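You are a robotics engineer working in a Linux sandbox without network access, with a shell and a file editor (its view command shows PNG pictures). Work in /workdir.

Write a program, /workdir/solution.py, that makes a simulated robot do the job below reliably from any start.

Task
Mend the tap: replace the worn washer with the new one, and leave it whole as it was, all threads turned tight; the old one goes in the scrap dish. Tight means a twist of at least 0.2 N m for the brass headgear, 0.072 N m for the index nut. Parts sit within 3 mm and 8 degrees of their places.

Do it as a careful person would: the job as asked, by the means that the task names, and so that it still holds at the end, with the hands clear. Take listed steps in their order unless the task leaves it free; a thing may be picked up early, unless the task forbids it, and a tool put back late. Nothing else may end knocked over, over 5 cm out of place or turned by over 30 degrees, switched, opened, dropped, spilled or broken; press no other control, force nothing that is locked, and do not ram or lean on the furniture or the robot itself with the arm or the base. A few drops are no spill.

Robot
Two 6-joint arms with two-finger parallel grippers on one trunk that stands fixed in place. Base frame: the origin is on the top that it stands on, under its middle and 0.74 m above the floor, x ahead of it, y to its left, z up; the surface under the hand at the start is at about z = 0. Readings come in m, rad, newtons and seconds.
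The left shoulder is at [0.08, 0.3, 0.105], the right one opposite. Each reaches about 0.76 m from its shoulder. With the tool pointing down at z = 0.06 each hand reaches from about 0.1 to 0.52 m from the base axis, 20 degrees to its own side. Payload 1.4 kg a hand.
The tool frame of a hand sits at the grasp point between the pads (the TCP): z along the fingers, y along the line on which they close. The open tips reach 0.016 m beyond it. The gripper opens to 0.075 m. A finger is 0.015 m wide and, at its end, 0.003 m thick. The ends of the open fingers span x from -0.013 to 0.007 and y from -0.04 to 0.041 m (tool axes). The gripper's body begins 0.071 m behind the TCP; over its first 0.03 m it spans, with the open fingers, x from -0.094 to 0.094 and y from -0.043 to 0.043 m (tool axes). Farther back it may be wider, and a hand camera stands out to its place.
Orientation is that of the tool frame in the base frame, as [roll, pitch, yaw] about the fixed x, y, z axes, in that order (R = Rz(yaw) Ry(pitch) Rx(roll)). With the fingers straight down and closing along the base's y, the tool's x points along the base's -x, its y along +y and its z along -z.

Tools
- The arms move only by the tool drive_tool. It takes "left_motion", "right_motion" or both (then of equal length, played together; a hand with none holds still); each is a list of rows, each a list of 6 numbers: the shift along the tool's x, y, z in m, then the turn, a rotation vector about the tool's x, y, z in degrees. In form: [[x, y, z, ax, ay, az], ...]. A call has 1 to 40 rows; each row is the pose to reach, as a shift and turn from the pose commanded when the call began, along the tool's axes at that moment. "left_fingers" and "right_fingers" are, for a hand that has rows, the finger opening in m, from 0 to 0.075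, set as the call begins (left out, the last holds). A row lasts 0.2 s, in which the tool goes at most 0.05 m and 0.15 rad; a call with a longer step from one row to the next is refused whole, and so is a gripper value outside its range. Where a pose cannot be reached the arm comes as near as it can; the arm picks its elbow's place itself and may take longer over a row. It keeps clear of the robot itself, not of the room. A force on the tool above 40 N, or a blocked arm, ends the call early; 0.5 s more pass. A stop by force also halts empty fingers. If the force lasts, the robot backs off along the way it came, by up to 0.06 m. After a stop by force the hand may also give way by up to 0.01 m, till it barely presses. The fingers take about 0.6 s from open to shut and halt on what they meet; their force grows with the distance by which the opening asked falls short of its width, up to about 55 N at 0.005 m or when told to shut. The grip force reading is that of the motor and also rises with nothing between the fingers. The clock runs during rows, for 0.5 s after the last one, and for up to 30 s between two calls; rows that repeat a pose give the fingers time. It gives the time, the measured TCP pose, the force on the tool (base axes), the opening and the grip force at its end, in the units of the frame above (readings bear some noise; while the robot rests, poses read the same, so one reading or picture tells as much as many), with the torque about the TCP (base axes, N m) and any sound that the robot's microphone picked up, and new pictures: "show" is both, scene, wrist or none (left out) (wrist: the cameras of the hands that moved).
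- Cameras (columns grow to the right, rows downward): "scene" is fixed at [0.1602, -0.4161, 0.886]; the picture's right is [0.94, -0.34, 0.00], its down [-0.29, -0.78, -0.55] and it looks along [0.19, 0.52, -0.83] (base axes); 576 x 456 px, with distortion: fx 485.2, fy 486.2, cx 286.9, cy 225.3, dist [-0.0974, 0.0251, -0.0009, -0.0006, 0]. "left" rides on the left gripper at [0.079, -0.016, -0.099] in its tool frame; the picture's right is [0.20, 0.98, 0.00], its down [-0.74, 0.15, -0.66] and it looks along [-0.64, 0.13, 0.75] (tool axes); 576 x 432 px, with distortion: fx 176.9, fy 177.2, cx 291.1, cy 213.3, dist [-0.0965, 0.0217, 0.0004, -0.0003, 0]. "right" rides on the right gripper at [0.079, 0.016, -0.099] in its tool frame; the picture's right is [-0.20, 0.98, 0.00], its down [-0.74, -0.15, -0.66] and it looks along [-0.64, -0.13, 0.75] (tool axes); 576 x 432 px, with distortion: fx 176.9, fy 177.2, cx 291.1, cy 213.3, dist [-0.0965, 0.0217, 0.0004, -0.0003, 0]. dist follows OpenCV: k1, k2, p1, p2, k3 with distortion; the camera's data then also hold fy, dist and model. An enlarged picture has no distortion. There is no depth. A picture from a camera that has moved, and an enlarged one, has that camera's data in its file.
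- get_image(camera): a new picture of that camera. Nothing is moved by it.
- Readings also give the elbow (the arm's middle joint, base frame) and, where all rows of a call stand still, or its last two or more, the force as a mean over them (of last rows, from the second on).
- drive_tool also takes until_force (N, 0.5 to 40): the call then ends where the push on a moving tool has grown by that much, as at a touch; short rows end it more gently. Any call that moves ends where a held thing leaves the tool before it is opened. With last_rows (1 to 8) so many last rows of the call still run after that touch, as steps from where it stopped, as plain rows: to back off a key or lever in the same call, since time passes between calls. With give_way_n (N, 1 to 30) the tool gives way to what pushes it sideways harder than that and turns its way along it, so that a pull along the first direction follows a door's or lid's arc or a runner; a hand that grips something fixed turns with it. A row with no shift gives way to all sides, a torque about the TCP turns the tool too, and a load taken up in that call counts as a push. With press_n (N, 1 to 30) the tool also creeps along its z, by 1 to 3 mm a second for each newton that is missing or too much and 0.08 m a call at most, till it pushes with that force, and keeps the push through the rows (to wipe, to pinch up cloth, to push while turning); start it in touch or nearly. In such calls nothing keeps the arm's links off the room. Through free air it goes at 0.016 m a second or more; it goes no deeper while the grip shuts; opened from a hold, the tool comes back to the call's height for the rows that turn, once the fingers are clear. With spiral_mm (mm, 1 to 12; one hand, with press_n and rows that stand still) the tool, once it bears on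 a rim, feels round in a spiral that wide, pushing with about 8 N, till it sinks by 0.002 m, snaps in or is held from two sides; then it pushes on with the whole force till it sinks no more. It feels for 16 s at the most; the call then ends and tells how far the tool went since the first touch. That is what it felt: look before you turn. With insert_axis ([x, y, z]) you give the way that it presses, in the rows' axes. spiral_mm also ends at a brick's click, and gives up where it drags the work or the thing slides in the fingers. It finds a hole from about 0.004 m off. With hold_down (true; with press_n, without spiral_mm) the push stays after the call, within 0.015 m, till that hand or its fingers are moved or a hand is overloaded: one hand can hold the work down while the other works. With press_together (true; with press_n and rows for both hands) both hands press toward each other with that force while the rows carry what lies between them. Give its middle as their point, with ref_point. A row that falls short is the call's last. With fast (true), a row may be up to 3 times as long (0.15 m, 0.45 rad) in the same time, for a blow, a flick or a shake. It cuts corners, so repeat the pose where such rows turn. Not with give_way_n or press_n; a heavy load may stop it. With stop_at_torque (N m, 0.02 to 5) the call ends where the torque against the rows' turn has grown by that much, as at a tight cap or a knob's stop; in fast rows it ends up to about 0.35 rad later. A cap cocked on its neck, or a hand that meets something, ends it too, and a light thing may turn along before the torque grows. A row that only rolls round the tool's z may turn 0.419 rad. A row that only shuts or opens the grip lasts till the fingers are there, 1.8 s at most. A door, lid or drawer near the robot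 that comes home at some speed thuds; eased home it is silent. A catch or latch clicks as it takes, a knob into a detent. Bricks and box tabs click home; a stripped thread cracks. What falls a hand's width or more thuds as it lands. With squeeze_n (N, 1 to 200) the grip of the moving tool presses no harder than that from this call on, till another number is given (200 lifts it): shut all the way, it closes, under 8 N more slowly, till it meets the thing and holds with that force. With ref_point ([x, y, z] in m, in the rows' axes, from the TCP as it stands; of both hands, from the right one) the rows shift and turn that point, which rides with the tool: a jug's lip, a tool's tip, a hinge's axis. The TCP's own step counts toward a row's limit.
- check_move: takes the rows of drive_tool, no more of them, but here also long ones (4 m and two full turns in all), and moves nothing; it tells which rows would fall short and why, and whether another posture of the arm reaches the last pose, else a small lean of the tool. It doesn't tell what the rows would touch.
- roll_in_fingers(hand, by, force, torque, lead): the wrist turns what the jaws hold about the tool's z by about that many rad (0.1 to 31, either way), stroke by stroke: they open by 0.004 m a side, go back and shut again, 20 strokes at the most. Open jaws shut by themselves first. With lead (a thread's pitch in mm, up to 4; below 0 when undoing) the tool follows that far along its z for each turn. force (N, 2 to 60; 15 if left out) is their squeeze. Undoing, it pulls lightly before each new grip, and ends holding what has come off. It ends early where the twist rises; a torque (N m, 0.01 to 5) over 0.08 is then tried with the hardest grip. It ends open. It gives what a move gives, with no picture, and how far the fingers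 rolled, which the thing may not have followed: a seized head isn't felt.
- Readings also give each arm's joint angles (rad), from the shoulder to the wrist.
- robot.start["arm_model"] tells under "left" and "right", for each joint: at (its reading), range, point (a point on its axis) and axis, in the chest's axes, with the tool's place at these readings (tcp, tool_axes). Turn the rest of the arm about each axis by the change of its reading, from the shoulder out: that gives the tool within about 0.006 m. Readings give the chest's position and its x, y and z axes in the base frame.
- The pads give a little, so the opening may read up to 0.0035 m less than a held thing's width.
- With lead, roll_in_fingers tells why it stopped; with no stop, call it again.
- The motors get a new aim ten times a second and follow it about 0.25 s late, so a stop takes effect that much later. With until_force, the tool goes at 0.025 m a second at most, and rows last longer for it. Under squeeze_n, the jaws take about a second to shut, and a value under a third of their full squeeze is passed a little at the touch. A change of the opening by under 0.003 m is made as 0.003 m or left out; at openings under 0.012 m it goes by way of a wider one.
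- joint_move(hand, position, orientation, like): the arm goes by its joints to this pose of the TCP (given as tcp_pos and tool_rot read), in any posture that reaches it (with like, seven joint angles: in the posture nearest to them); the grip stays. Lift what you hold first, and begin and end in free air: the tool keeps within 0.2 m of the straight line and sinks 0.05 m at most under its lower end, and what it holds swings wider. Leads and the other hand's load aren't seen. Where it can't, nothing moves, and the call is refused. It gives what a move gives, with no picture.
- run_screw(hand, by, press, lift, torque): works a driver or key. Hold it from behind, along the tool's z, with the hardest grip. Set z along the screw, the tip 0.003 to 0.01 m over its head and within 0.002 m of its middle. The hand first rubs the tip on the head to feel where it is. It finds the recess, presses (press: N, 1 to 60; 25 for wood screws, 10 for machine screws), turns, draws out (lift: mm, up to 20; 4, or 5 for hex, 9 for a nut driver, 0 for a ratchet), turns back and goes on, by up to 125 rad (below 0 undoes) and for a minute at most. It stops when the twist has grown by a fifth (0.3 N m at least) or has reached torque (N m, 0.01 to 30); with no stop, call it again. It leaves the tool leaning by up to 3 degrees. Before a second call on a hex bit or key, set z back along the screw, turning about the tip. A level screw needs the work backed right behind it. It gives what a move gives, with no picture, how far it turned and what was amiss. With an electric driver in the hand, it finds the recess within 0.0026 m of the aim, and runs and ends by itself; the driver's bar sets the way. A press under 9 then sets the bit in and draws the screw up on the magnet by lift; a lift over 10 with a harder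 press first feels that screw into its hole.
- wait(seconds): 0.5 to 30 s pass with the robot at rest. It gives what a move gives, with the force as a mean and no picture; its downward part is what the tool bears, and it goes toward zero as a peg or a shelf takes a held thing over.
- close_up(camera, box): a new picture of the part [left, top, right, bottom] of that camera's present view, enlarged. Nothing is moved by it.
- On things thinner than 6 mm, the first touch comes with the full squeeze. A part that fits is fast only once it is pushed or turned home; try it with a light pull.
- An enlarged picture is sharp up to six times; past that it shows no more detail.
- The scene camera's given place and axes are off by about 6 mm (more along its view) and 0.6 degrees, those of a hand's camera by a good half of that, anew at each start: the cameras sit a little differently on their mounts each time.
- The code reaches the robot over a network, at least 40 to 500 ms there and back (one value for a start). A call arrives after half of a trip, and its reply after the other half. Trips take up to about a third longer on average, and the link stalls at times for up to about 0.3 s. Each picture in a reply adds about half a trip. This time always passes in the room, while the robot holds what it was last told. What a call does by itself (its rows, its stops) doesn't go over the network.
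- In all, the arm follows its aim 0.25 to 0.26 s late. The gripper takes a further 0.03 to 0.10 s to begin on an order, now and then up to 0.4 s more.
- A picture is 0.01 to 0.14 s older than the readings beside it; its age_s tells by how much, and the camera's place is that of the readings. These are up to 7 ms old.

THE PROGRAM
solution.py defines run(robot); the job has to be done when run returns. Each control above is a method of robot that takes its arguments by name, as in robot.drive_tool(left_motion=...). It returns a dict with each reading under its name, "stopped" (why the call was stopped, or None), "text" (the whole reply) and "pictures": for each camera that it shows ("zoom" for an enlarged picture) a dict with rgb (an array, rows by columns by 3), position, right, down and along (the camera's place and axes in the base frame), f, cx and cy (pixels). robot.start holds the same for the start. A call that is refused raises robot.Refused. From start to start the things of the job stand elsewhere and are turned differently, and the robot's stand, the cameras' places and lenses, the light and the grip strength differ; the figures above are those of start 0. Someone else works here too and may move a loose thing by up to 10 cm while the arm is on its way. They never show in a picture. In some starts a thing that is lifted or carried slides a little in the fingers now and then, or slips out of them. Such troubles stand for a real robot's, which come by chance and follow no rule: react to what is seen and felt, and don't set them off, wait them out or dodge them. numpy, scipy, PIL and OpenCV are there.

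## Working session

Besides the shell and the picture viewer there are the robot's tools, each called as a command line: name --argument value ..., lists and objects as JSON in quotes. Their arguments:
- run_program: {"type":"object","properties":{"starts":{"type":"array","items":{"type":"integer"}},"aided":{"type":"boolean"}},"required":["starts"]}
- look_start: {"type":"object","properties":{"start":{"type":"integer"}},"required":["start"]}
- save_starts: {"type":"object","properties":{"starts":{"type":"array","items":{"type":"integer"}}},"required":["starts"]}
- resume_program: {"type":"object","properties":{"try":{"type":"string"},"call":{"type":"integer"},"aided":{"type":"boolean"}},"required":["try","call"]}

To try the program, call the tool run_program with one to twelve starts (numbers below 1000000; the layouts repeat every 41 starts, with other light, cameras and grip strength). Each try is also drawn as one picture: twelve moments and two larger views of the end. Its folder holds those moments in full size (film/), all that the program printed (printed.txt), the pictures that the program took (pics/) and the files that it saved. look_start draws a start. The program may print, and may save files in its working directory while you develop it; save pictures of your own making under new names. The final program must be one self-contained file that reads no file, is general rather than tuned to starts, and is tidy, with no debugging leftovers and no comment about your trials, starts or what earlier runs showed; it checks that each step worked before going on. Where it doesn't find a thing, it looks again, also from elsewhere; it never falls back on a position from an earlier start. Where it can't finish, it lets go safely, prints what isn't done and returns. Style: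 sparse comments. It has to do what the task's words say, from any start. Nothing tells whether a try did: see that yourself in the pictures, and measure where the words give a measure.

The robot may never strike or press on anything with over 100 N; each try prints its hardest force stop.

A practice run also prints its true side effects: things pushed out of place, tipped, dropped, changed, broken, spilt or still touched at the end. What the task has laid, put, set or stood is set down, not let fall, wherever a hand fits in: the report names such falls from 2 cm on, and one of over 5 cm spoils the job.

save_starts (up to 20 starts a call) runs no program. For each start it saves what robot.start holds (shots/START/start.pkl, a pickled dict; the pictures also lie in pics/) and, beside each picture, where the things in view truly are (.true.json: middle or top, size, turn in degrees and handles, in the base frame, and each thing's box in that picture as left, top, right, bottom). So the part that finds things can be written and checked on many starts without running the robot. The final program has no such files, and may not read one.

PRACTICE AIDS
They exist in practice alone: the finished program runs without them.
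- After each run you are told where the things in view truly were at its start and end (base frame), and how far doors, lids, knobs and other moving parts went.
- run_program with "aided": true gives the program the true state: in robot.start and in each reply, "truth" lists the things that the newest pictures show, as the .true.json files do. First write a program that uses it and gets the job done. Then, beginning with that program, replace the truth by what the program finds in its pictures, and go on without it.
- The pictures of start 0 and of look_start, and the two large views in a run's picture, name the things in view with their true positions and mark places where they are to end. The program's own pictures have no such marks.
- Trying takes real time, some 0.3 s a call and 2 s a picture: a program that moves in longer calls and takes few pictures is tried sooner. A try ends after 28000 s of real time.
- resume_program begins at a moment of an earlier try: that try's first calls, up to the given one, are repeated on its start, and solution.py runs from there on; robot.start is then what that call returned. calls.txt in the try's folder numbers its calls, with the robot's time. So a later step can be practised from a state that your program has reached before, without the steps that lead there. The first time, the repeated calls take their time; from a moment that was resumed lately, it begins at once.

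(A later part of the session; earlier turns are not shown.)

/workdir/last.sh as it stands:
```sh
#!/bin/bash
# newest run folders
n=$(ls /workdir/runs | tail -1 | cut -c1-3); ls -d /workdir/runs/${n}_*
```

run_program --starts '[4,5,9,12,14,16]' --aided true

```text
start 4: the program ran to its end; ended at 586 s after 287 calls; force stops 0; side effects: none; picture: runs/026_start4/film.png
truly, at the start (base frame, m): new washer middle [0.312, -0.143, 0.029], turned -22.0 degrees; chrome shroud middle [0.375, 0.1, 0.086], turned -90.0 degrees; cross handle middle [0.375, 0.1, 0.121], turned -90.0 degrees; marker ring middle [0.375, 0.1, 0.129], turned -90.0 degrees; index nut middle [0.375, 0.1, 0.139], turned -90.0 degrees; tap scrap top [0.375, 0.275, 0.013], turned -90.0 degrees; red shorts middle [0.41, -0.294, 0.033], its own corners (two of the hem, then the upper outer ends) [[0.363, -0.284, 0.001], [0.369, -0.402, 0.001], [0.478, -0.414, 0.005], [0.504, -0.266, 0.003]], the middle of its top edge [0.433, -0.371, 0.001], 18% lying open; scrap dish middle [0.375, 0.275, 0.02], turned -90.0 degrees; spare tap body middle [0.358, 0.1, 0.039], turned -90.0 degrees; tap mending board middle [0.345, 0.1, 0.005], turned -90.0 degrees; teal t-shirt middle [0.419, 0.525, 0.035], its own corners (two of the hem, then the upper outer ends) [[0.338, 0.53, 0.002], [0.414, 0.548, 0.001], [0.435, 0.427, 0.001], [0.358, 0.598, 0.003]], the middle of its top edge [0.511, 0.472, 0.002], 17% lying open; tap leaflet middle [0.655, 0.121, 0.133], turned -85.0 degrees; tea towel middle [0.722, -0.261, 0.191], its own corners [[0.856, -0.25, 0.088], [0.611, -0.25, 0.066], [0.593, -0.272, 0.082], [0.833, -0.266, 0.065]], 10% lying open
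truly, at the end (base frame, m): brass headgear middle [0.375, 0.1, 0.1], turned -61.0 degrees; chrome shroud middle [0.375, 0.099, 0.086], turned -62.0 degrees; cross handle middle [0.375, 0.1, 0.121], turned -89.0 degrees; marker ring middle [0.375, 0.1, 0.129], turned -89.0 degrees; index nut middle [0.375, 0.1, 0.139], turned -119.0 degrees; worn washer middle [0.375, 0.274, 0.033], turned -60.0 degrees; tap scrap top [0.375, 0.275, 0.013], turned -90.0 degrees; spare tap body middle [0.358, 0.1, 0.039], turned -90.0 degrees; tap mending board middle [0.345, 0.1, 0.005], turned -90.0 degrees; red shorts middle [0.411, -0.294, 0.033], its own corners (two of the hem, then the upper outer ends) [[0.363, -0.284, 0.001], [0.369, -0.402, 0.001], [0.478, -0.414, 0.005], [0.504, -0.266, 0.003]], the middle of its top edge [0.433, -0.371, 0.001], 18% lying open; scrap dish middle [0.375, 0.275, 0.02], turned -90.0 degrees; tap leaflet middle [0.655, 0.121, 0.133], turned -85.0 degrees; tea towel middle [0.722, -0.261, 0.191], its own corners [[0.856, -0.25, 0.088], [0.611, -0.25, 0.066], [0.593, -0.272, 0.082], [0.833, -0.266, 0.065]], 10% lying open

start 5: the program ran to its end; ended at 614 s after 296 calls; force stops 0; side effects: none; picture: runs/026_start5/film.png
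truly, at the start (base frame, m): new washer middle [0.392, 0.039, 0.029], turned 69.0 degrees; brass headgear middle [0.375, 0.2, 0.1], turned -90.0 degrees; chrome shroud middle [0.375, 0.2, 0.086], turned -90.0 degrees; cross handle middle [0.375, 0.2, 0.121], turned -90.0 degrees; marker ring middle [0.375, 0.2, 0.129], turned -90.0 degrees; index nut middle [0.375, 0.2, 0.139], turned -90.0 degrees; tap scrap top [0.375, 0.375, 0.013], turned -90.0 degrees; red shorts middle [0.412, -0.195, 0.033], its own corners (two of the hem, then the upper outer ends) [[0.363, -0.184, 0.001], [0.369, -0.302, 0.001], [0.478, -0.314, 0.004], [0.504, -0.166, 0.003]], the middle of its top edge [0.433, -0.271, 0.001], 18% lying open; spare tap body middle [0.358, 0.2, 0.039], turned -90.0 degrees; scrap dish middle [0.375, 0.375, 0.02], turned -90.0 degrees; tap mending board middle [0.345, 0.2, 0.005], turned -90.0 degrees; tap leaflet middle [0.66, 0.239, 0.133], turned -87.0 degrees; teal t-shirt middle [0.419, 0.625, 0.035], its own corners (two of the hem, then the upper outer ends) [[0.338, 0.63, 0.002], [0.414, 0.648, 0.001], [0.435, 0.527, 0.001], [0.358, 0.698, 0.003]], the middle of its top edge [0.511, 0.572, 0.002], 17% lying open; tea towel middle [0.722, -0.161, 0.191], its own corners [[0.856, -0.15, 0.088], [0.611, -0.15, 0.066], [0.593, -0.172, 0.082], [0.833, -0.166, 0.065]], 10% lying open
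truly, at the end (base frame, m): brass headgear middle [0.375, 0.2, 0.1], turned -62.0 degrees; chrome shroud middle [0.375, 0.199, 0.086], turned -62.0 degrees; cross handle middle [0.375, 0.2, 0.121], turned -89.0 degrees; marker ring middle [0.375, 0.2, 0.129], turned -89.0 degrees; index nut middle [0.375, 0.2, 0.139], turned -116.0 degrees; worn washer middle [0.373, 0.373, 0.033], turned -60.0 degrees; tap scrap top [0.375, 0.375, 0.013], turned -90.0 degrees; spare tap body middle [0.358, 0.2, 0.039], turned -90.0 degrees; tap mending board middle [0.345, 0.2, 0.005], turned -90.0 degrees; scrap dish middle [0.375, 0.375, 0.02], turned -90.0 degrees; red shorts middle [0.412, -0.195, 0.033], its own corners (two of the hem, then the upper outer ends) [[0.363, -0.184, 0.001], [0.369, -0.302, 0.001], [0.478, -0.314, 0.004], [0.504, -0.166, 0.003]], the middle of its top edge [0.433, -0.271, 0.001], 18% lying open; tap leaflet middle [0.66, 0.239, 0.133], turned -87.0 degrees

start 9: the program ran to its end; ended at 611 s after 298 calls; force stops 0; side effects: none; picture: runs/026_start9/film.png
truly, at the start (base frame, m): new washer middle [0.324, 0.096, 0.029], turned 12.0 degrees; brass headgear middle [0.325, 0.2, 0.1], turned -90.0 degrees; chrome shroud middle [0.325, 0.2, 0.086], turned -90.0 degrees; cross handle middle [0.325, 0.2, 0.121], turned -90.0 degrees; marker ring middle [0.325, 0.2, 0.129], turned -90.0 degrees; index nut middle [0.325, 0.2, 0.139], turned -90.0 degrees; tap scrap top [0.325, 0.375, 0.013], turned -90.0 degrees; red shorts middle [0.362, -0.195, 0.033], its own corners (two of the hem, then the upper outer ends) [[0.313, -0.184, 0.001], [0.319, -0.302, 0.001], [0.428, -0.314, 0.004], [0.454, -0.166, 0.003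]], the middle of its top edge [0.383, -0.271, 0.001], 18% lying open; scrap dish middle [0.325, 0.375, 0.02], turned -90.0 degrees; spare tap body middle [0.308, 0.2, 0.039], turned -90.0 degrees; tap mending board middle [0.295, 0.2, 0.005], turned -90.0 degrees; tap leaflet middle [0.632, 0.22, 0.133], turned -100.0 degrees; tea towel middle [0.672, -0.161, 0.191], its own corners [[0.806, -0.15, 0.088], [0.561, -0.15, 0.066], [0.543, -0.172, 0.082], [0.783, -0.166, 0.065]], 10% lying open; teal t-shirt middle [0.369, 0.625, 0.035], its own corners (two of the hem, then the upper outer ends) [[0.288, 0.63, 0.002], [0.364, 0.648, 0.001], [0.385, 0.527, 0.001], [0.308, 0.698, 0.003]], the middle of its top edge [0.461, 0.572, 0.002], 17% lying open; tea towel middle [0.734, -0.159, -0.104], its own corners [[0.877, -0.149, -0.205], [0.611, -0.146, -0.229], [0.592, -0.165, -0.205], [0.863, -0.168, -0.225]], 10% lying open
truly, at the end (base frame, m): brass headgear middle [0.325, 0.2, 0.1], turned -64.0 degrees; chrome shroud middle [0.324, 0.199, 0.086], turned -64.0 degrees; cross handle middle [0.325, 0.2, 0.121], turned -91.0 degrees; marker ring middle [0.325, 0.2, 0.129], turned -91.0 degrees; index nut middle [0.325, 0.2, 0.139], turned -120.0 degrees; worn washer middle [0.324, 0.373, 0.033], turned -55.0 degrees; tap scrap top [0.325, 0.375, 0.013], turned -90.0 degrees; spare tap body middle [0.308, 0.2, 0.039], turned -90.0 degrees; tap mending board middle [0.295, 0.2, 0.005], turned -90.0 degrees; scrap dish middle [0.325, 0.375, 0.02], turned -90.0 degrees; red shorts middle [0.362, -0.195, 0.033], its own corners (two of the hem, then the upper outer ends) [[0.313, -0.184, 0.001], [0.319, -0.302, 0.001], [0.428, -0.314, 0.004], [0.454, -0.166, 0.003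]], the middle of its top edge [0.383, -0.271, 0.001], 18% lying open; tap leaflet middle [0.632, 0.22, 0.133], turned -100.0 degrees; tea towel middle [0.672, -0.161, 0.191], its own corners [[0.806, -0.15, 0.088], [0.561, -0.15, 0.066], [0.543, -0.172, 0.082], [0.783, -0.166, 0.065]], 10% lying open

start 12: the program ran to its end; ended at 651 s after 342 calls; force stops 0; side effects: none; picture: runs/026_start12/film.png
truly, at the start (base frame, m): new washer middle [0.389, -0.137, 0.029], turned -11.0 degrees; chrome shroud middle [0.375, 0.1, 0.086], turned -90.0 degrees; cross handle middle [0.375, 0.1, 0.121], turned -90.0 degrees; marker ring middle [0.375, 0.1, 0.129], turned -90.0 degrees; index nut middle [0.375, 0.1, 0.139], turned -90.0 degrees; tap scrap top [0.375, 0.275, 0.013], turned -90.0 degrees; red shorts middle [0.411, -0.294, 0.033], its own corners (two of the hem, then the upper outer ends) [[0.363, -0.284, 0.001], [0.369, -0.402, 0.001], [0.478, -0.414, 0.005], [0.504, -0.266, 0.003]], the middle of its top edge [0.433, -0.371, 0.001], 18% lying open; scrap dish middle [0.375, 0.275, 0.02], turned -90.0 degrees; spare tap body middle [0.358, 0.1, 0.039], turned -90.0 degrees; tap mending board middle [0.345, 0.1, 0.005], turned -90.0 degrees; teal t-shirt middle [0.419, 0.525, 0.035], its own corners (two of the hem, then the upper outer ends) [[0.338, 0.53, 0.002], [0.414, 0.548, 0.001], [0.435, 0.427, 0.001], [0.358, 0.598, 0.003]], the middle of its top edge [0.511, 0.472, 0.002], 17% lying open; tea towel middle [0.722, -0.261, 0.191], its own corners [[0.856, -0.25, 0.088], [0.611, -0.25, 0.066], [0.593, -0.272, 0.082], [0.833, -0.266, 0.065]], 10% lying open; tap leaflet middle [0.669, 0.058, 0.133], turned -86.0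 degrees; tea towel middle [0.784, -0.259, -0.104], its own corners [[0.927, -0.249, -0.205], [0.661, -0.246, -0.229], [0.642, -0.265, -0.205], [0.913, -0.268, -0.225]], 10% lying open
truly, at the end (base frame, m): brass headgear middle [0.375, 0.1, 0.1], turned 28.0 degrees; chrome shroud middle [0.375, 0.099, 0.086], turned 27.0 degrees; cross handle middle [0.375, 0.1, 0.121], turned 1.0 degrees; marker ring middle [0.375, 0.1, 0.129], turned 1.0 degrees; index nut middle [0.375, 0.1, 0.139], turned -13.0 degrees; worn washer middle [0.376, 0.274, 0.033], turned -62.0 degrees; tap scrap top [0.375, 0.275, 0.013], turned -90.0 degrees; spare tap body middle [0.358, 0.1, 0.039], turned -90.0 degrees; tap mending board middle [0.345, 0.1, 0.005], turned -90.0 degrees; scrap dish middle [0.375, 0.275, 0.02], turned -90.0 degrees; red shorts middle [0.411, -0.294, 0.033], its own corners (two of the hem, then the upper outer ends) [[0.363, -0.284, 0.001], [0.369, -0.402, 0.001], [0.478, -0.414, 0.004], [0.504, -0.266, 0.003]], the middle of its top edge [0.433, -0.371, 0.001], 18% lying open; tap leaflet middle [0.669, 0.058, 0.133], turned -86.0 degrees; tea towel middle [0.722, -0.261, 0.191], its own corners [[0.856, -0.25, 0.088], [0.611, -0.25, 0.066], [0.593, -0.272, 0.082], [0.833, -0.266, 0.065]], 10% lying open

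start 14: the program ran to its end; ended at 592 s after 294 calls; force stops 0; side effects: none; picture: runs/026_start14/film.png
truly, at the start (base frame, m): new washer middle [0.352, 0.016, 0.029], turned -73.0 degrees; brass headgear middle [0.325, 0.15, 0.1], turned -90.0 degrees; chrome shroud middle [0.325, 0.15, 0.086], turned -90.0 degrees; cross handle middle [0.325, 0.15, 0.121], turned -90.0 degrees; marker ring middle [0.325, 0.15, 0.129], turned -90.0 degrees; index nut middle [0.325, 0.15, 0.139], turned -90.0 degrees; tap scrap top [0.325, 0.325, 0.013], turned -90.0 degrees; red shorts middle [0.362, -0.245, 0.033], its own corners (two of the hem, then the upper outer ends) [[0.313, -0.234, 0.001], [0.319, -0.352, 0.001], [0.428, -0.364, 0.004], [0.454, -0.216, 0.003]], the middle of its top edge [0.383, -0.321, 0.001], 18% lying open; scrap dish middle [0.325, 0.325, 0.02], turned -90.0 degrees; spare tap body middle [0.308, 0.15, 0.039], turned -90.0 degrees; tap mending board middle [0.295, 0.15, 0.005], turned -90.0 degrees; tap leaflet middle [0.627, 0.178, 0.133], turned -90.0 degrees; tea towel middle [0.672, -0.211, 0.191], its own corners [[0.806, -0.2, 0.088], [0.561, -0.2, 0.066], [0.543, -0.222, 0.082], [0.783, -0.216, 0.065]], 10% lying open; teal t-shirt middle [0.369, 0.575, 0.035], its own corners (two of the hem, then the upper outer ends) [[0.288, 0.58, 0.002], [0.364, 0.598, 0.001], [0.385, 0.477, 0.001], [0.308, 0.648, 0.003]], the middle of its top edge [0.461, 0.522, 0.002], 17% lying open; tea towel middle [0.734, -0.209, -0.104], its own corners [[0.877, -0.199, -0.205], [0.611, -0.196, -0.229], [0.592, -0.215, -0.205], [0.863, -0.218, -0.225]], 10% lying open
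truly, at the end (base frame, m): brass headgear middle [0.325, 0.15, 0.1], turned -63.0 degrees; chrome shroud middle [0.325, 0.15, 0.086], turned -63.0 degrees; cross handle middle [0.325, 0.15, 0.121], turned -89.0 degrees; marker ring middle [0.325, 0.15, 0.129], turned -89.0 degrees; index nut middle [0.325, 0.15, 0.139], turned -107.0 degrees; worn washer middle [0.323, 0.324, 0.033], turned -55.0 degrees; tap scrap top [0.325, 0.325, 0.013], turned -90.0 degrees; spare tap body middle [0.308, 0.15, 0.039], turned -90.0 degrees; tap mending board middle [0.295, 0.15, 0.005], turned -90.0 degrees; scrap dish middle [0.325, 0.325, 0.02], turned -90.0 degrees; red shorts middle [0.362, -0.245, 0.033], its own corners (two of the hem, then the upper outer ends) [[0.313, -0.234, 0.001], [0.319, -0.352, 0.001], [0.428, -0.364, 0.004], [0.454, -0.216, 0.003]], the middle of its top edge [0.383, -0.321, 0.001], 18% lying open; tap leaflet middle [0.627, 0.178, 0.133], turned -90.0 degrees; tea towel middle [0.672, -0.211, 0.191], its own corners [[0.806, -0.2, 0.088], [0.561, -0.2, 0.066], [0.543, -0.222, 0.082], [0.783, -0.216, 0.065]], 10% lying open

start 16: the program ran to its end; ended at 614 s after 328 calls; force stops 0; side effects: none; picture: runs/026_start16/film.png
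truly, at the start (base frame, m): new washer middle [0.425, -0.024, 0.029], turned 108.0 degrees; brass headgear middle [0.375, 0.15, 0.1], turned -90.0 degrees; chrome shroud middle [0.375, 0.15, 0.086], turned -90.0 degrees; cross handle middle [0.375, 0.15, 0.121], turned -90.0 degrees; marker ring middle [0.375, 0.15, 0.129], turned -90.0 degrees; index nut middle [0.375, 0.15, 0.139], turned -90.0 degrees; tap scrap top [0.375, 0.325, 0.013], turned -90.0 degrees; red shorts middle [0.412, -0.245, 0.033], its own corners (two of the hem, then the upper outer ends) [[0.363, -0.234, 0.001], [0.369, -0.352, 0.001], [0.478, -0.364, 0.004], [0.504, -0.216, 0.003]], the middle of its top edge [0.433, -0.321, 0.001], 18% lying open; scrap dish middle [0.375, 0.325, 0.02], turned -90.0 degrees; spare tap body middle [0.358, 0.15, 0.039], turned -90.0 degrees; tap mending board middle [0.345, 0.15, 0.005], turned -90.0 degrees; teal t-shirt middle [0.419, 0.575, 0.035], its own corners (two of the hem, then the upper outer ends) [[0.338, 0.58, 0.002], [0.414, 0.598, 0.001], [0.435, 0.477, 0.001], [0.358, 0.648, 0.003]], the middle of its top edge [0.511, 0.522, 0.002], 17% lying open; tap leaflet middle [0.68, 0.139, 0.133], turned -98.0 degrees; tea towel middle [0.722, -0.211, 0.191], its own corners [[0.856, -0.2, 0.088], [0.611, -0.2, 0.066], [0.593, -0.222, 0.082], [0.833, -0.216, 0.065]], 10% lying open
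truly, at the end (base frame, m): brass headgear middle [0.375, 0.15, 0.1], turned -64.0 degrees; chrome shroud middle [0.375, 0.15, 0.086], turned -64.0 degrees; cross handle middle [0.375, 0.15, 0.121], turned -90.0 degrees; marker ring middle [0.375, 0.15, 0.129], turned -90.0 degrees; index nut middle [0.375, 0.15, 0.139], turned -108.0 degrees; worn washer middle [0.374, 0.323, 0.033], turned -60.0 degrees; tap scrap top [0.375, 0.325, 0.013], turned -90.0 degrees; spare tap body middle [0.358, 0.15, 0.039], turned -90.0 degrees; tap mending board middle [0.345, 0.15, 0.005], turned -90.0 degrees; scrap dish middle [0.375, 0.325, 0.02], turned -90.0 degrees; red shorts middle [0.412, -0.245, 0.033], its own corners (two of the hem, then the upper outer ends) [[0.363, -0.234, 0.001], [0.369, -0.352, 0.001], [0.478, -0.364, 0.004], [0.504, -0.216, 0.003]], the middle of its top edge [0.433, -0.321, 0.001], 18% lying open; tap leaflet middle [0.68, 0.139, 0.133], turned -98.0 degrees; tea towel middle [0.722, -0.211, 0.191], its own corners [[0.856, -0.2, 0.088], [0.611, -0.2, 0.066], [0.593, -0.222, 0.082], [0.833, -0.216, 0.065]], 10% lying open
```

```bash
cd /workdir; for d in $(./last.sh); do echo $d; grep -E '##|TROUBLE|END' $d/dev.txt | cut -c1-260; grep == $d/dev.txt | tail -1; done
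```

```text
/workdir/runs/026_start12
342 END headgear [  0   0 100] y28 t0 | handle [  0   0 121] y1 t0 | nut [  0   0 139] y-13 t0 | new [ 0 -1 65] y12 t0 | worn [  1 174  33] y-62 t0 | seal [ 0  0 69] y-96 t0 | dish [  0 175  20] y-90 t0
339 == pull_up t 0
/workdir/runs/026_start14
294 END headgear [  0   0 100] y-63 t0 | handle [  0   0 121] y-89 t0 | nut [  0   0 139] y-107 t0 | new [ 0  0 65] y-79 t0 | worn [ -2 174  33] y-55 t0 | seal [ 0  0 69] y-91 t0 | dish [  0 175  20] y-90 t0
291 == pull_up t 0
/workdir/runs/026_start16
328 END headgear [  0   0 100] y-64 t0 | handle [  0   0 121] y-90 t0 | nut [  0   0 139] y-108 t0 | new [ 0  0 65] y125 t0 | worn [ -1 173  33] y-60 t0 | seal [ 0  0 69] y-91 t0 | dish [  0 175  20] y-90 t0
325 == pull_up t 0
/workdir/runs/026_start4
287 END headgear [  0   0 100] y-61 t0 | handle [  0   0 121] y-89 t0 | nut [  0   0 139] y-119 t0 | new [ 0 -1 65] y3 t0 | worn [  0 174  33] y-60 t0 | seal [ 0  0 69] y-91 t0 | dish [  0 175  20] y-90 t0
284 == pull_up t 0
/workdir/runs/026_start5
296 END headgear [  0   0 100] y-62 t0 | handle [  0   0 121] y-89 t0 | nut [  0   0 139] y-116 t0 | new [ 0  0 65] y89 t0 | worn [ -2 173  33] y-60 t0 | seal [ 0  0 69] y-91 t0 | dish [  0 175  20] y-90 t0
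293 == pull_up t 0
/workdir/runs/026_start9
290   ## left hand out of reach, approached as far as the arm can: row 1 (row 1: the arm can't take that pose from this posture; short by 0.0 m and 0.052 rad)
298 END headgear [  0   0 100] y-64 t0 | handle [  0   0 121] y-91 t0 | nut [  0   0 139] y-120 t0 | new [ 0  0 65] y29 t0 | worn [ -1 173  33] y-55 t0 | seal [ 0  0 69] y-91 t0 | dish [  0 175  20] y-90 t0
295 == pull_up t 0
```

```bash
cd /workdir && ls && wc -l base.py tap.py dev.py devkit.py && cat base.py
```

```text
__pycache__
ba.py
ba2.py
base.py
base_v1.py
core.py
dev.py
dev1.py
dev2.py
dev3.py
dev4.py
devkit.py
harness.py
job.py
kin.py
last.sh
mk.sh
mont.py
pics
rp.py
runs
shots
solution.py
start0
t_h.py
tab.py
tap.py
tap_v1.py
vis.py
vv.py
  436 base.py
  625 tap.py
   24 dev.py
   61 devkit.py
 1146 total
import numpy as np, cv2
from scipy.ndimage import gaussian_filter1d
from scipy.spatial.transform import Rotation

X, Y, Z = np.eye(3)
DOWN = np.diag([-1.0, 1.0, -1.0])
JOINTS = [0, 1, 3, 4, 5, 6]
TIP = np.array([0.0, 0.0, 0.016])
TILT = np.radians(15)
STIFFNESS = np.array([80, 90, 80, 15, 15, 10])
BOARD = dict(x=-0.03, half=(0.133, 0.248), top=0.009)
PLATE = dict(half=(0.06, 0.075), top=0.023, round=0.0015)

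class Trouble(Exception):
    pass

def unit(v):
    return v / np.linalg.norm(v, axis=-1, keepdims=True)

def rot(v):
    return cv2.Rodrigues(np.asarray(v, float).reshape(3, 1))[0]

def rotvec(R):
    w = np.array([R[2, 1] - R[1, 2], R[0, 2] - R[2, 0], R[1, 0] - R[0, 1]]) / 2
    s, c = np.linalg.norm(w), (np.trace(R) - 1) / 2
    if s < 1e-6:
        return w if c > 0 else cv2.Rodrigues(R)[0].ravel()
    return w / s * np.arctan2(s, c)

def square(M):
    U, _, V = np.linalg.svd(np.array(M, float))
    return U @ V

def attitude(yaw, tilt=TILT):
    return rot(Z * yaw) @ rot(-Y * tilt) @ DOWN

class View:
    def __init__(self, pic):
        self.rgb = np.asarray(pic['rgb'])
        self.c = np.array(pic['position'], float)
        self.R = square(np.array([pic['right'], pic['down'], pic['along']]).T)
        self.f = np.array([pic['f'], pic.get('fy', pic['f'])])
        self.pp = np.array([pic['cx'], pic['cy']])
        self.dist = pic.get('dist')
        self.h, self.w = self.rgb.shape[:2]

    def at(self, c, R):
        v = object.__new__(View)
        v.__dict__.update(self.__dict__, c=c, R=R)
        return v

    def px(self, P):
        d = (P - self.c) @ self.R
        xy = d[..., :2] / np.maximum(d[..., 2:], 1e-3)
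        if self.dist is not None:
            k1, k2, p1, p2, _ = self.dist
            x, y = xy[..., 0], xy[..., 1]
            r = x * x + y * y
            g = 1 + k1 * r + k2 * r * r
            xy = np.stack([x * g + 2 * p1 * x * y + p2 * (r + 2 * x * x),
                           y * g + p1 * (r + 2 * y * y) + 2 * p2 * x * y], -1)
        return xy * self.f + self.pp

    def ray(self, uv):
        xy = (np.array(uv, float) - self.pp) / self.f
        if self.dist is not None:
            xy = cv2.undistortPoints(xy.reshape(-1, 1, 2), np.eye(3), np.array(self.dist, float)).reshape(xy.shape)
        return unit(np.concatenate([xy, np.ones(xy.shape[:-1] + (1,))], -1) @ self.R.T)

    def on_level(self, uv, z):
        r = self.ray(uv)
        return self.c + r * ((z - self.c[2]) / r[..., 2:])

    def inside(self, uv, margin=3):
        return (uv > margin).all(-1) & (uv < [self.w - 1 - margin, self.h - 1 - margin]).all(-1)

def sample(F, uv):
    uv = np.asarray(uv, np.float32)
    shape = uv.shape[:-1]
    uv = uv.reshape(-1, shape[-1], 2)
    out = cv2.remap(F, uv[..., 0].copy(), uv[..., 1].copy(), cv2.INTER_LINEAR, borderMode=cv2.BORDER_REPLICATE)
    return out.reshape(shape + F.shape[2:])

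def scan(F, uv, n, reach, sigma=1.0):
    s = np.arange(-reach - 3, reach + 3.01, 0.5)
    profile = sample(F, uv[:, None] + s[None, :, None] * n[:, None])
    g = gaussian_filter1d(profile, sigma * 2, axis=1, order=1, mode='nearest') * 2
    if g.ndim == 3:
        g = np.linalg.norm(g, axis=2)
    k, i = g[:, 6:-6].argmax(1) + 6, np.arange(len(uv))
    a, b, c = g[i, k - 1], g[i, k], g[i, k + 1]
    return s[k] + 0.25 * np.clip((a - c) / np.minimum(a - 2 * b + c, -1e-9), -2, 2), b * ((b >= a) & (b >= c))

def board_colour(view):
    I = cv2.GaussianBlur(view.rgb.astype(np.float32), (0, 0), 1) + 4
    r, g, b = np.log(I).transpose(2, 0, 1)
    green = (2 * g - r - b > 0.3) & (g > r + 0.03) & (g > b) & (I[..., 1] > 40)
    return np.median(I[green], 0) if green.sum() > 200 else np.float32([105, 145, 105])

def balanced(view, blur=0.8):
    return (cv2.GaussianBlur(view.rgb.astype(np.float32), (0, 0), blur) + 4) / view.board

def tints(I):
    L = np.log(I)
    return L[..., 0] - L[..., 1], L[..., 2] - L[..., 1]

def greenness(I):
    a, b = tints(I)
    return np.exp(-(a * a + b * b) / (2 * 0.15 ** 2))

def is_red(I):
    a, b = tints(I)
    return (a > 0.9) & (b > -0.3)

def is_blue(I):
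    a, b = tints(I)
    return (b - a > 0.5) & (b > 0.4)

def is_brass(I):
    a, b = tints(I)
    return (b < -0.45) & (a > 0.2)

def blobs(mask, least):
    n, labels, stats, _ = cv2.connectedComponentsWithStats(mask.astype(np.uint8))
    return [labels == k for k in np.argsort(-stats[:, 4]) if k and stats[k, 4] >= least]

def find_bench(view):
    view.board = board_colour(view)
    step = 0.004
    x, y = np.arange(-0.1, 0.85, step), np.arange(-0.8, 0.8, step)
    uv = view.px(x[:, None, None] * X + y[None, :, None] * Y + Z * 0.012)
    green = np.float32(sample(greenness(balanced(view)), uv) * view.inside(uv))
    u, w = np.meshgrid(np.arange(-50, 51) * step, np.arange(-72, 73) * step, indexing='ij')
    beyond = np.maximum(np.abs(u - BOARD['x']) - BOARD['half'][0], np.abs(w) - BOARD['half'][1])
    pattern = np.where(beyond < 0, 1, -1.0 * (beyond < 0.035))
    pattern[(np.abs(u) < PLATE['half'][0]) & (np.abs(w) < PLATE['half'][1])] = -3
    score = cv2.filter2D(green, -1, np.float32(pattern), borderType=cv2.BORDER_CONSTANT) / (pattern > 0).sum()
    i, j = np.unravel_index(score.argmax(), score.shape)
    return np.array([x[i], y[j], 0]), score[i, j]

def bench_edges(c):
    P, N, T, kind = [], [], [], []
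    for axis, sign in [(0, 1), (0, -1), (1, 1), (1, -1)]:
        n, t = np.eye(3)[axis] * sign, np.eye(3)[1 - axis]
        half, rho = PLATE['half'], PLATE['round']
        beyond = c @ n - half[axis]
        e = n * (half[axis] - rho) + Z * (BOARD['top'] + rho if beyond > 0 else PLATE['top'] - rho)
        m = unit(np.cross(t, e - c))
        m *= np.sign(m @ n)
        P.append(e + m * rho + np.linspace(-1, 1, 40)[:, None] * (half[1 - axis] - 0.004) * t)
        N += [m] * 40
        kind += [2 if beyond > 0.012 else 0] * 40
        half = BOARD['half']
        e = X * BOARD['x'] + Z * BOARD['top'] + n * half[axis]
        P.append(e + np.linspace(-1, 1, 100)[:, None] * (half[1 - axis] - 0.006) * t)
        N += [-n] * 100
        kind += [1] * 100
        T += [t] * 140
    return np.concatenate(P), np.array(N), np.array(T), np.array(kind)

def edge_normals(v, P, N, T):
    uv = v.px(P)
    t = unit(v.px(P + T * 1e-4) - uv + 1e-12)
    n = np.stack([t[:, 1], -t[:, 0]], 1)
    n *= np.sign(((v.px(P + N * 1e-4) - uv) * n).sum(1))[:, None]
    return uv, n, v.inside(uv) & (unit(P - v.c) @ v.R[:, 2] > 0.3)

def fit_bench(v, rough=False):
    v.board = board_colour(v)
    I, first = balanced(v), v
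    F = [I[..., 1] - 0.62 * I[..., 2], I[..., 1] - 0.62 * I[..., 0]]
    if rough:
        G = cv2.GaussianBlur(greenness(I), (0, 0), 2)
        grid = np.arange(-0.28, 0.2801, 0.008) * v.f[0]
        shifts = np.stack(np.meshgrid(grid, grid), -1).reshape(-1, 1, 2)
        best = (-np.inf,)
        for roll in np.radians([-6, -3, 0, 3, 6]):
            u = v.at(v.c, v.R @ rot(Z * roll))
            P, N, T, kind = bench_edges(u.c)
            uv, n, ok = edge_normals(u, P, N, T)
            uv, n = uv[ok & (kind != 1)], n[ok & (kind != 1)] * 0.018 * v.f[0]
            score = (sample(G, shifts + uv + n) - sample(G, shifts + uv - n)).sum(1)
            if score.max() > best[0]:
                best = (score.max(), u, uv.mean(0), shifts[score.argmax(), 0])
        _, u, middle, shift = best
        v = u.at(u.c, rot(np.cross(u.ray(middle + shift), u.ray(middle))) @ u.R)
    for i, reach in enumerate([12, 8, 6, 12, 8, 5, 3, 2, 2] if rough else [10, 6, 4, 2, 2]):
        P, N, T, kind = bench_edges(v.c)
        uv, n, ok = edge_normals(v, P, N, T)
        if rough and i < 3:
            ok &= kind != 1
            kind = kind * 0
        ok &= kind < 2
        P, kind, uv, n = P[ok], kind[ok], uv[ok], n[ok]
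        offset, strength = np.zeros((2, len(P)))
        for k in set(kind):
            offset[kind == k], strength[kind == k] = scan(F[k], uv[kind == k], n[kind == k], reach)
        e = uv + n * offset[:, None]
        out, ins = np.log(sample(I, e + n * 4)), np.log(sample(I, e - n * 4))
        good = (strength > 0.015) & (np.abs(out[:, 1] - out[:, 0]) < 0.15) & (np.abs(out[:, 1] - out[:, 2]) < 0.17)
        good &= np.where(kind == 0, ins[:, 2] - ins[:, 1], ins[:, 0] - ins[:, 1]) > 0.25
        P, n, e, kind = P[good], n[good], e[good], kind[good]
        for _ in range(3):
            def residual(x):
                return ((v.at(v.c + x[:3], rot(x[3:]) @ v.R).px(P) - e) * n).sum(1)
            r = residual(np.zeros(6))
            J = np.array([(residual(d * 1e-5) - r) / 1e-5 for d in np.eye(6)]).T
            w = 1 / (1 + (r / (reach * 0.25)) ** 2)
            prior = np.repeat([1e3, 30] if rough else [3e4, 700], 3)
            moved = np.r_[v.c - first.c, rotvec(v.R @ first.R.T)]
            H = J.T @ (J * w[:, None]) + np.diag(prior)
            x = -np.linalg.solve(H, J.T @ (w * r) + prior * moved)
            v = v.at(v.c + x[:3], rot(x[3:]) @ v.R)
    v.obs = (P, n, e, kind, r)
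    v.support = int((np.abs(r) < 0.7).sum())
    v.info = H
    return v

class Arm:
    def __init__(self, robot, side):
        self.robot, self.side = robot, side
        start = robot.start
        model, chest = start['arm_model'][side], np.array(start['chest position'])
        self.zero, self.limits = np.array(model['at'])[JOINTS], np.array(model['range'])[JOINTS]
        self.points, self.axes = np.array(model['point'])[JOINTS] + chest, unit(np.array(model['axis'])[JOINTS])
        self.tool = (np.array(model['tcp']) + chest, square(np.array(model['tool_axes']).T))
        self.lag = np.array([[8, 19, 11, 18, 17, 14], [-8, -24, -18, -18, -17, -15]]) * 1e-3
        self.kick = np.abs(self.lag) * 1.5
        self.error = np.zeros(6)
        self.point, self.load, self.board = TIP, 0.0, np.float32([105, 145, 105])
        self.origin, self.shift = np.zeros((2, 3))
        self.take(start)
        self.aim = self.q
        self.lens = View(start['pictures'][side])
        p, R = self.read
        self.mount = (R.T @ (self.lens.c - p), R.T @ self.lens.R)

    def fk(self, q):
        R, t, axes, points = np.eye(3), np.zeros(3), [], []
        for a, p, d in zip(self.axes, self.points, q - self.zero):
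            axes.append(R @ a)
            points.append(R @ p + t)
            Q = rot(a * d)
            t, R = t + R @ (p - Q @ p), R @ Q
        p, axes = R @ self.tool[0] + t, np.array(axes)
        return p, R @ self.tool[1], np.vstack([np.cross(axes, p - np.array(points)).T, axes.T])

    def ik(self, p, R, q):
        for _ in range(60):
            p0, R0, J = self.fk(q)
            e = np.r_[p - p0, rotvec(R @ R0.T)]
            if np.abs(e).max() < 1e-6:
                return q
            d = np.linalg.solve(J.T @ J + 1e-7 * np.eye(6), J.T @ e)
            q = q + d * min(1, 0.3 / np.abs(d).max())
        return None

    def take(self, reply):
        get = lambda key: np.array(reply[self.side + '_' + key])
        p, R = get('tcp_pos'), Rotation.from_euler('xyz', get('tool_rot')).as_matrix()
        self.angles = get('joint angles')
        q = self.angles[JOINTS]
        p0, R0, J = self.fk(q)
        w = np.array([1e4] * 3 + [2e3] * 3)
        A = np.vstack([J * w[:, None], np.eye(6) * 2500])
        self.q = q + np.linalg.lstsq(A, np.r_[np.r_[p - p0, rotvec(R @ R0.T)] * w, np.zeros(6)], rcond=None)[0]
        self.read = (p, R)
        self.gap, self.force, self.torque = float(get('finger_gap')), get('contact_force'), get('ft_torque')
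        self.reply = reply
        return reply

    def pose(self, q=None):
        p, R, _ = self.fk((self.q if q is None else q) + self.error)
        return p + R @ self.point + self.shift - self.origin, R

    def joints(self, p, R, near=None):
        q = self.ik(p + self.origin - self.shift - R @ self.point, R, (self.q if near is None else near) + self.error)
        if q is None or (np.abs(q - self.error - self.limits.mean(1)) > np.ptp(self.limits, axis=1) / 2 - 0.03).any():
            raise Trouble('a place is out of reach')
        return q - self.error

    def bearing(self, p):
        d = p + self.origin - self.points[0]
        return np.arctan2(d[1], d[0])

    def sync(self):
        """Makes the commanded pose, from which all rows count, a known one."""
        p, R = self.read
        self.aim = self.q
        try:
            self.take(self.robot.joint_move(hand=self.side, position=p.tolist(), like=self.angles.tolist(),
                                            orientation=Rotation.from_matrix(R).as_euler('xyz').tolist()))
        except self.robot.Refused:
            pass

    def send(self, aims, **options):
        steps, last = [], self.aim
        for q in aims:
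            q = np.clip(q, self.limits[:, 0] + 0.02, self.limits[:, 1] - 0.02)
            (p0, R0, _), (p, R, _) = self.fk(last), self.fk(q)
            n = int(max(np.linalg.norm(p - p0) / 0.045, np.linalg.norm(rotvec(R0.T @ R)) / 0.14)) + 1
            steps += [last + (q - last) * (k + 1) / n for k in range(n)]
            last = q
        for k in range(0, len(steps), 40):
            p0, R0, _ = self.fk(self.aim)
            rows = []
            for q in steps[k:k + 40]:
                p, R, _ = self.fk(q)
                rows.append(np.r_[R0.T @ (p - p0), np.degrees(rotvec(R0.T @ R))].tolist())
            reply = self.take(self.robot.drive_tool(**{self.side + '_motion': rows}, **options))
            self.aim = q
            if reply['stopped'] or 'out of reach' in reply['text']:
                self.sync()
                return False
        return True

    def sag(self, q):
        return self.load * self.fk(q)[2][2] / STIFFNESS if self.load else 0

    def follow(self, path, hold=3, learn=True, relax=True, **options):
        middle = self.lag.mean(0)
        aims, last, lead = [], self.q, middle
        for q in path:
            d = q - last
            lead = np.where(d > 3e-4, self.lag[0], np.where(d < -3e-4, self.lag[1], lead))
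            aims.append(q + lead + self.sag(q))
            last = q
        before = self.q
        arrived = self.send(aims + aims[-1:] * hold + [last + middle + self.sag(last)] * relax, **options)
        if learn and arrived:
            tail = last - ([before] + list(path))[max(0, len(path) - 4)]
            for j in range(6):
                if abs(tail[j]) > 0.012 and abs(last[j] - self.q[j]) < 0.02:
                    self.lag[int(tail[j] < 0), j] += 0.4 * (last[j] - self.q[j])
        return arrived

    def line(self, p, R, step=0.03, turn=0.11, start=None):
        q = self.q if start is None else start
        p0, R0 = self.pose(q)
        w = rotvec(R0.T @ R)
        n = int(max(np.linalg.norm(p - p0) / step, np.linalg.norm(w) / turn)) + 1
        path = []
        for k in range(1, n + 1):
            q = self.joints(p0 + (p - p0) * k / n, R0 @ rot(w * k / n), q)
            path.append(q)
        return path

    def move(self, p, R, step=0.03, **options):
        return self.follow(self.line(np.array(p, float), R, step), **options)

    def trim(self, p, side=0.0005, height=0.0006, tries=10):
        use = [0, 1, 3]
        for n in range(tries + 1):
            e = p - self.pose()[0]
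            if np.hypot(*e[:2]) < side and abs(e[2]) < height or n == tries:
                return n
            _, R, J = self.fk(self.q + self.error)
            J = (J[:3] + np.cross(J[3:].T, R @ self.point).T)[:, use]
            want = np.zeros(6)
            want[use] = np.linalg.solve(J, e)
            want[use] *= np.abs(want[use]) * np.linalg.norm(J, axis=0) > np.array([side, height, side]) * 0.55
            way, before = (want < 0).astype(int), self.q
            rest = before + self.lag.mean(0) + self.sag(before)
            pulse = np.sign(want) * (self.kick[way, range(6)] + 1.2 * np.abs(want))
            self.send([rest + pulse] * 2 + [rest])
            short = (want - (self.q - before)) * np.sign(want)
            stuck = (want != 0) & (short > 0.7 * np.abs(want))
            self.kick[way, range(6)] += np.where(stuck, 0.1 * self.kick[way, range(6)], np.clip(0.6 * short, -0.004, 0.003))

    def lower(self, z, rows=4, **options):
        q = self.q.copy()
        for _ in range(3):
            dz = self.pose(q + np.eye(6)[1] * 1e-4)[0][2] - self.pose(q)[0][2]
            q[1] += (z - self.pose(q)[0][2]) / dz * 1e-4
        self.follow([self.q + (q - self.q) * (k + 1) / rows for k in range(rows)], **options)

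    def above(self, p, R, height):
        q = self.joints(np.array(p, float), R)
        q[1] -= height / np.hypot(*(p + self.origin - self.points[1])[:2])
        return self.pose(q)

    def fingers(self, gap, rows=4, **options):
        self.send([self.aim] * rows, **{self.side + '_fingers': float(gap)}, **options)

    def camera(self, view=None):
        p, R = self.pose()
        view = (view or self.lens).at(p + R @ (self.mount[0] - self.point), R @ self.mount[1])
        view.board = self.board
        return view

    def picture(self, point=None, half=48):
        if point is None:
            return self.camera(View(self.robot.get_image(camera=self.side)['pictures'][self.side]))
        size = np.array([half, half * 0.75])
        uv = np.clip(self.camera().px(np.array(point, float)), size, [self.lens.w, self.lens.h] - size)
        reply = self.robot.close_up(camera=self.side, box=[int(a) for a in np.r_[uv - size, uv + size]])
        return self.camera(View(reply['pictures']['zoom']))

    def correct(self, view):
        R = view.R @ self.mount[1].T
        tip = view.c - R @ (self.mount[0] - self.point)
        self.shift = np.zeros(3)
        w = np.array([1e3] * 3 + [200] * 3)
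        for _ in range(2):
            p0, R0, J = self.fk(self.q + self.error)
            e = np.r_[tip + self.origin - R @ self.point - p0, rotvec(R @ R0.T)]
            A = np.vstack([J * w[:, None], np.eye(6) * 25])
            self.error = self.error + np.linalg.lstsq(A, np.r_[e * w, -self.error * 25], rcond=None)[0]
        self.shift = tip - self.pose()[0]

    def calibrate(self):
        p, R = self.pose()
        mark = p + R[:, 0] * 0.006
        v = self.picture(mark, 76)
        up = unit(np.cross(mark - v.c, R[:, 1]))
        up *= np.sign(up @ R[:, 2])
        across, along = np.arange(-0.018, 0.018, 1e-4), np.arange(0.014, -0.016, -1e-4)
        bright = cv2.GaussianBlur(v.rgb.max(2).astype(np.float32), (0, 0), 0.7)
        span, ends = self.gap + 0.0034, []
        for sign in (-1, 1):
            P = mark + (sign * span / 2 + across)[None, :, None] * R[:, 1] + along[:, None, None] * up
            I = sample(bright, v.px(P))
            dark = I < (np.percentile(I[-40:], 10) + np.median(I[:40])) / 2
            labels = cv2.connectedComponents(dark.astype(np.uint8))[1]
            if not dark[-1].any():
                return False
            finger = labels == np.bincount(labels[-1][dark[-1]]).argmax()
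            top = np.argmax(finger.sum(1) >= 15)
            if not 10 < top < 260 or finger[top + 20].sum() > 65:
                return False
            ends.append(P[top, 0] + R[:, 1] * np.nonzero(finger[top + 5:top + 20])[1].mean() * 1e-4)
        scale = span / np.linalg.norm(ends[1] - ends[0])
        if abs((ends[1] - ends[0]) @ up) > 0.002 or abs(scale - 1) > 0.14:
            return False
        self.mount = (self.mount[0] + R.T @ (mark - (np.mean(ends, 0) - v.c) * scale - v.c), self.mount[1])
        return True
```

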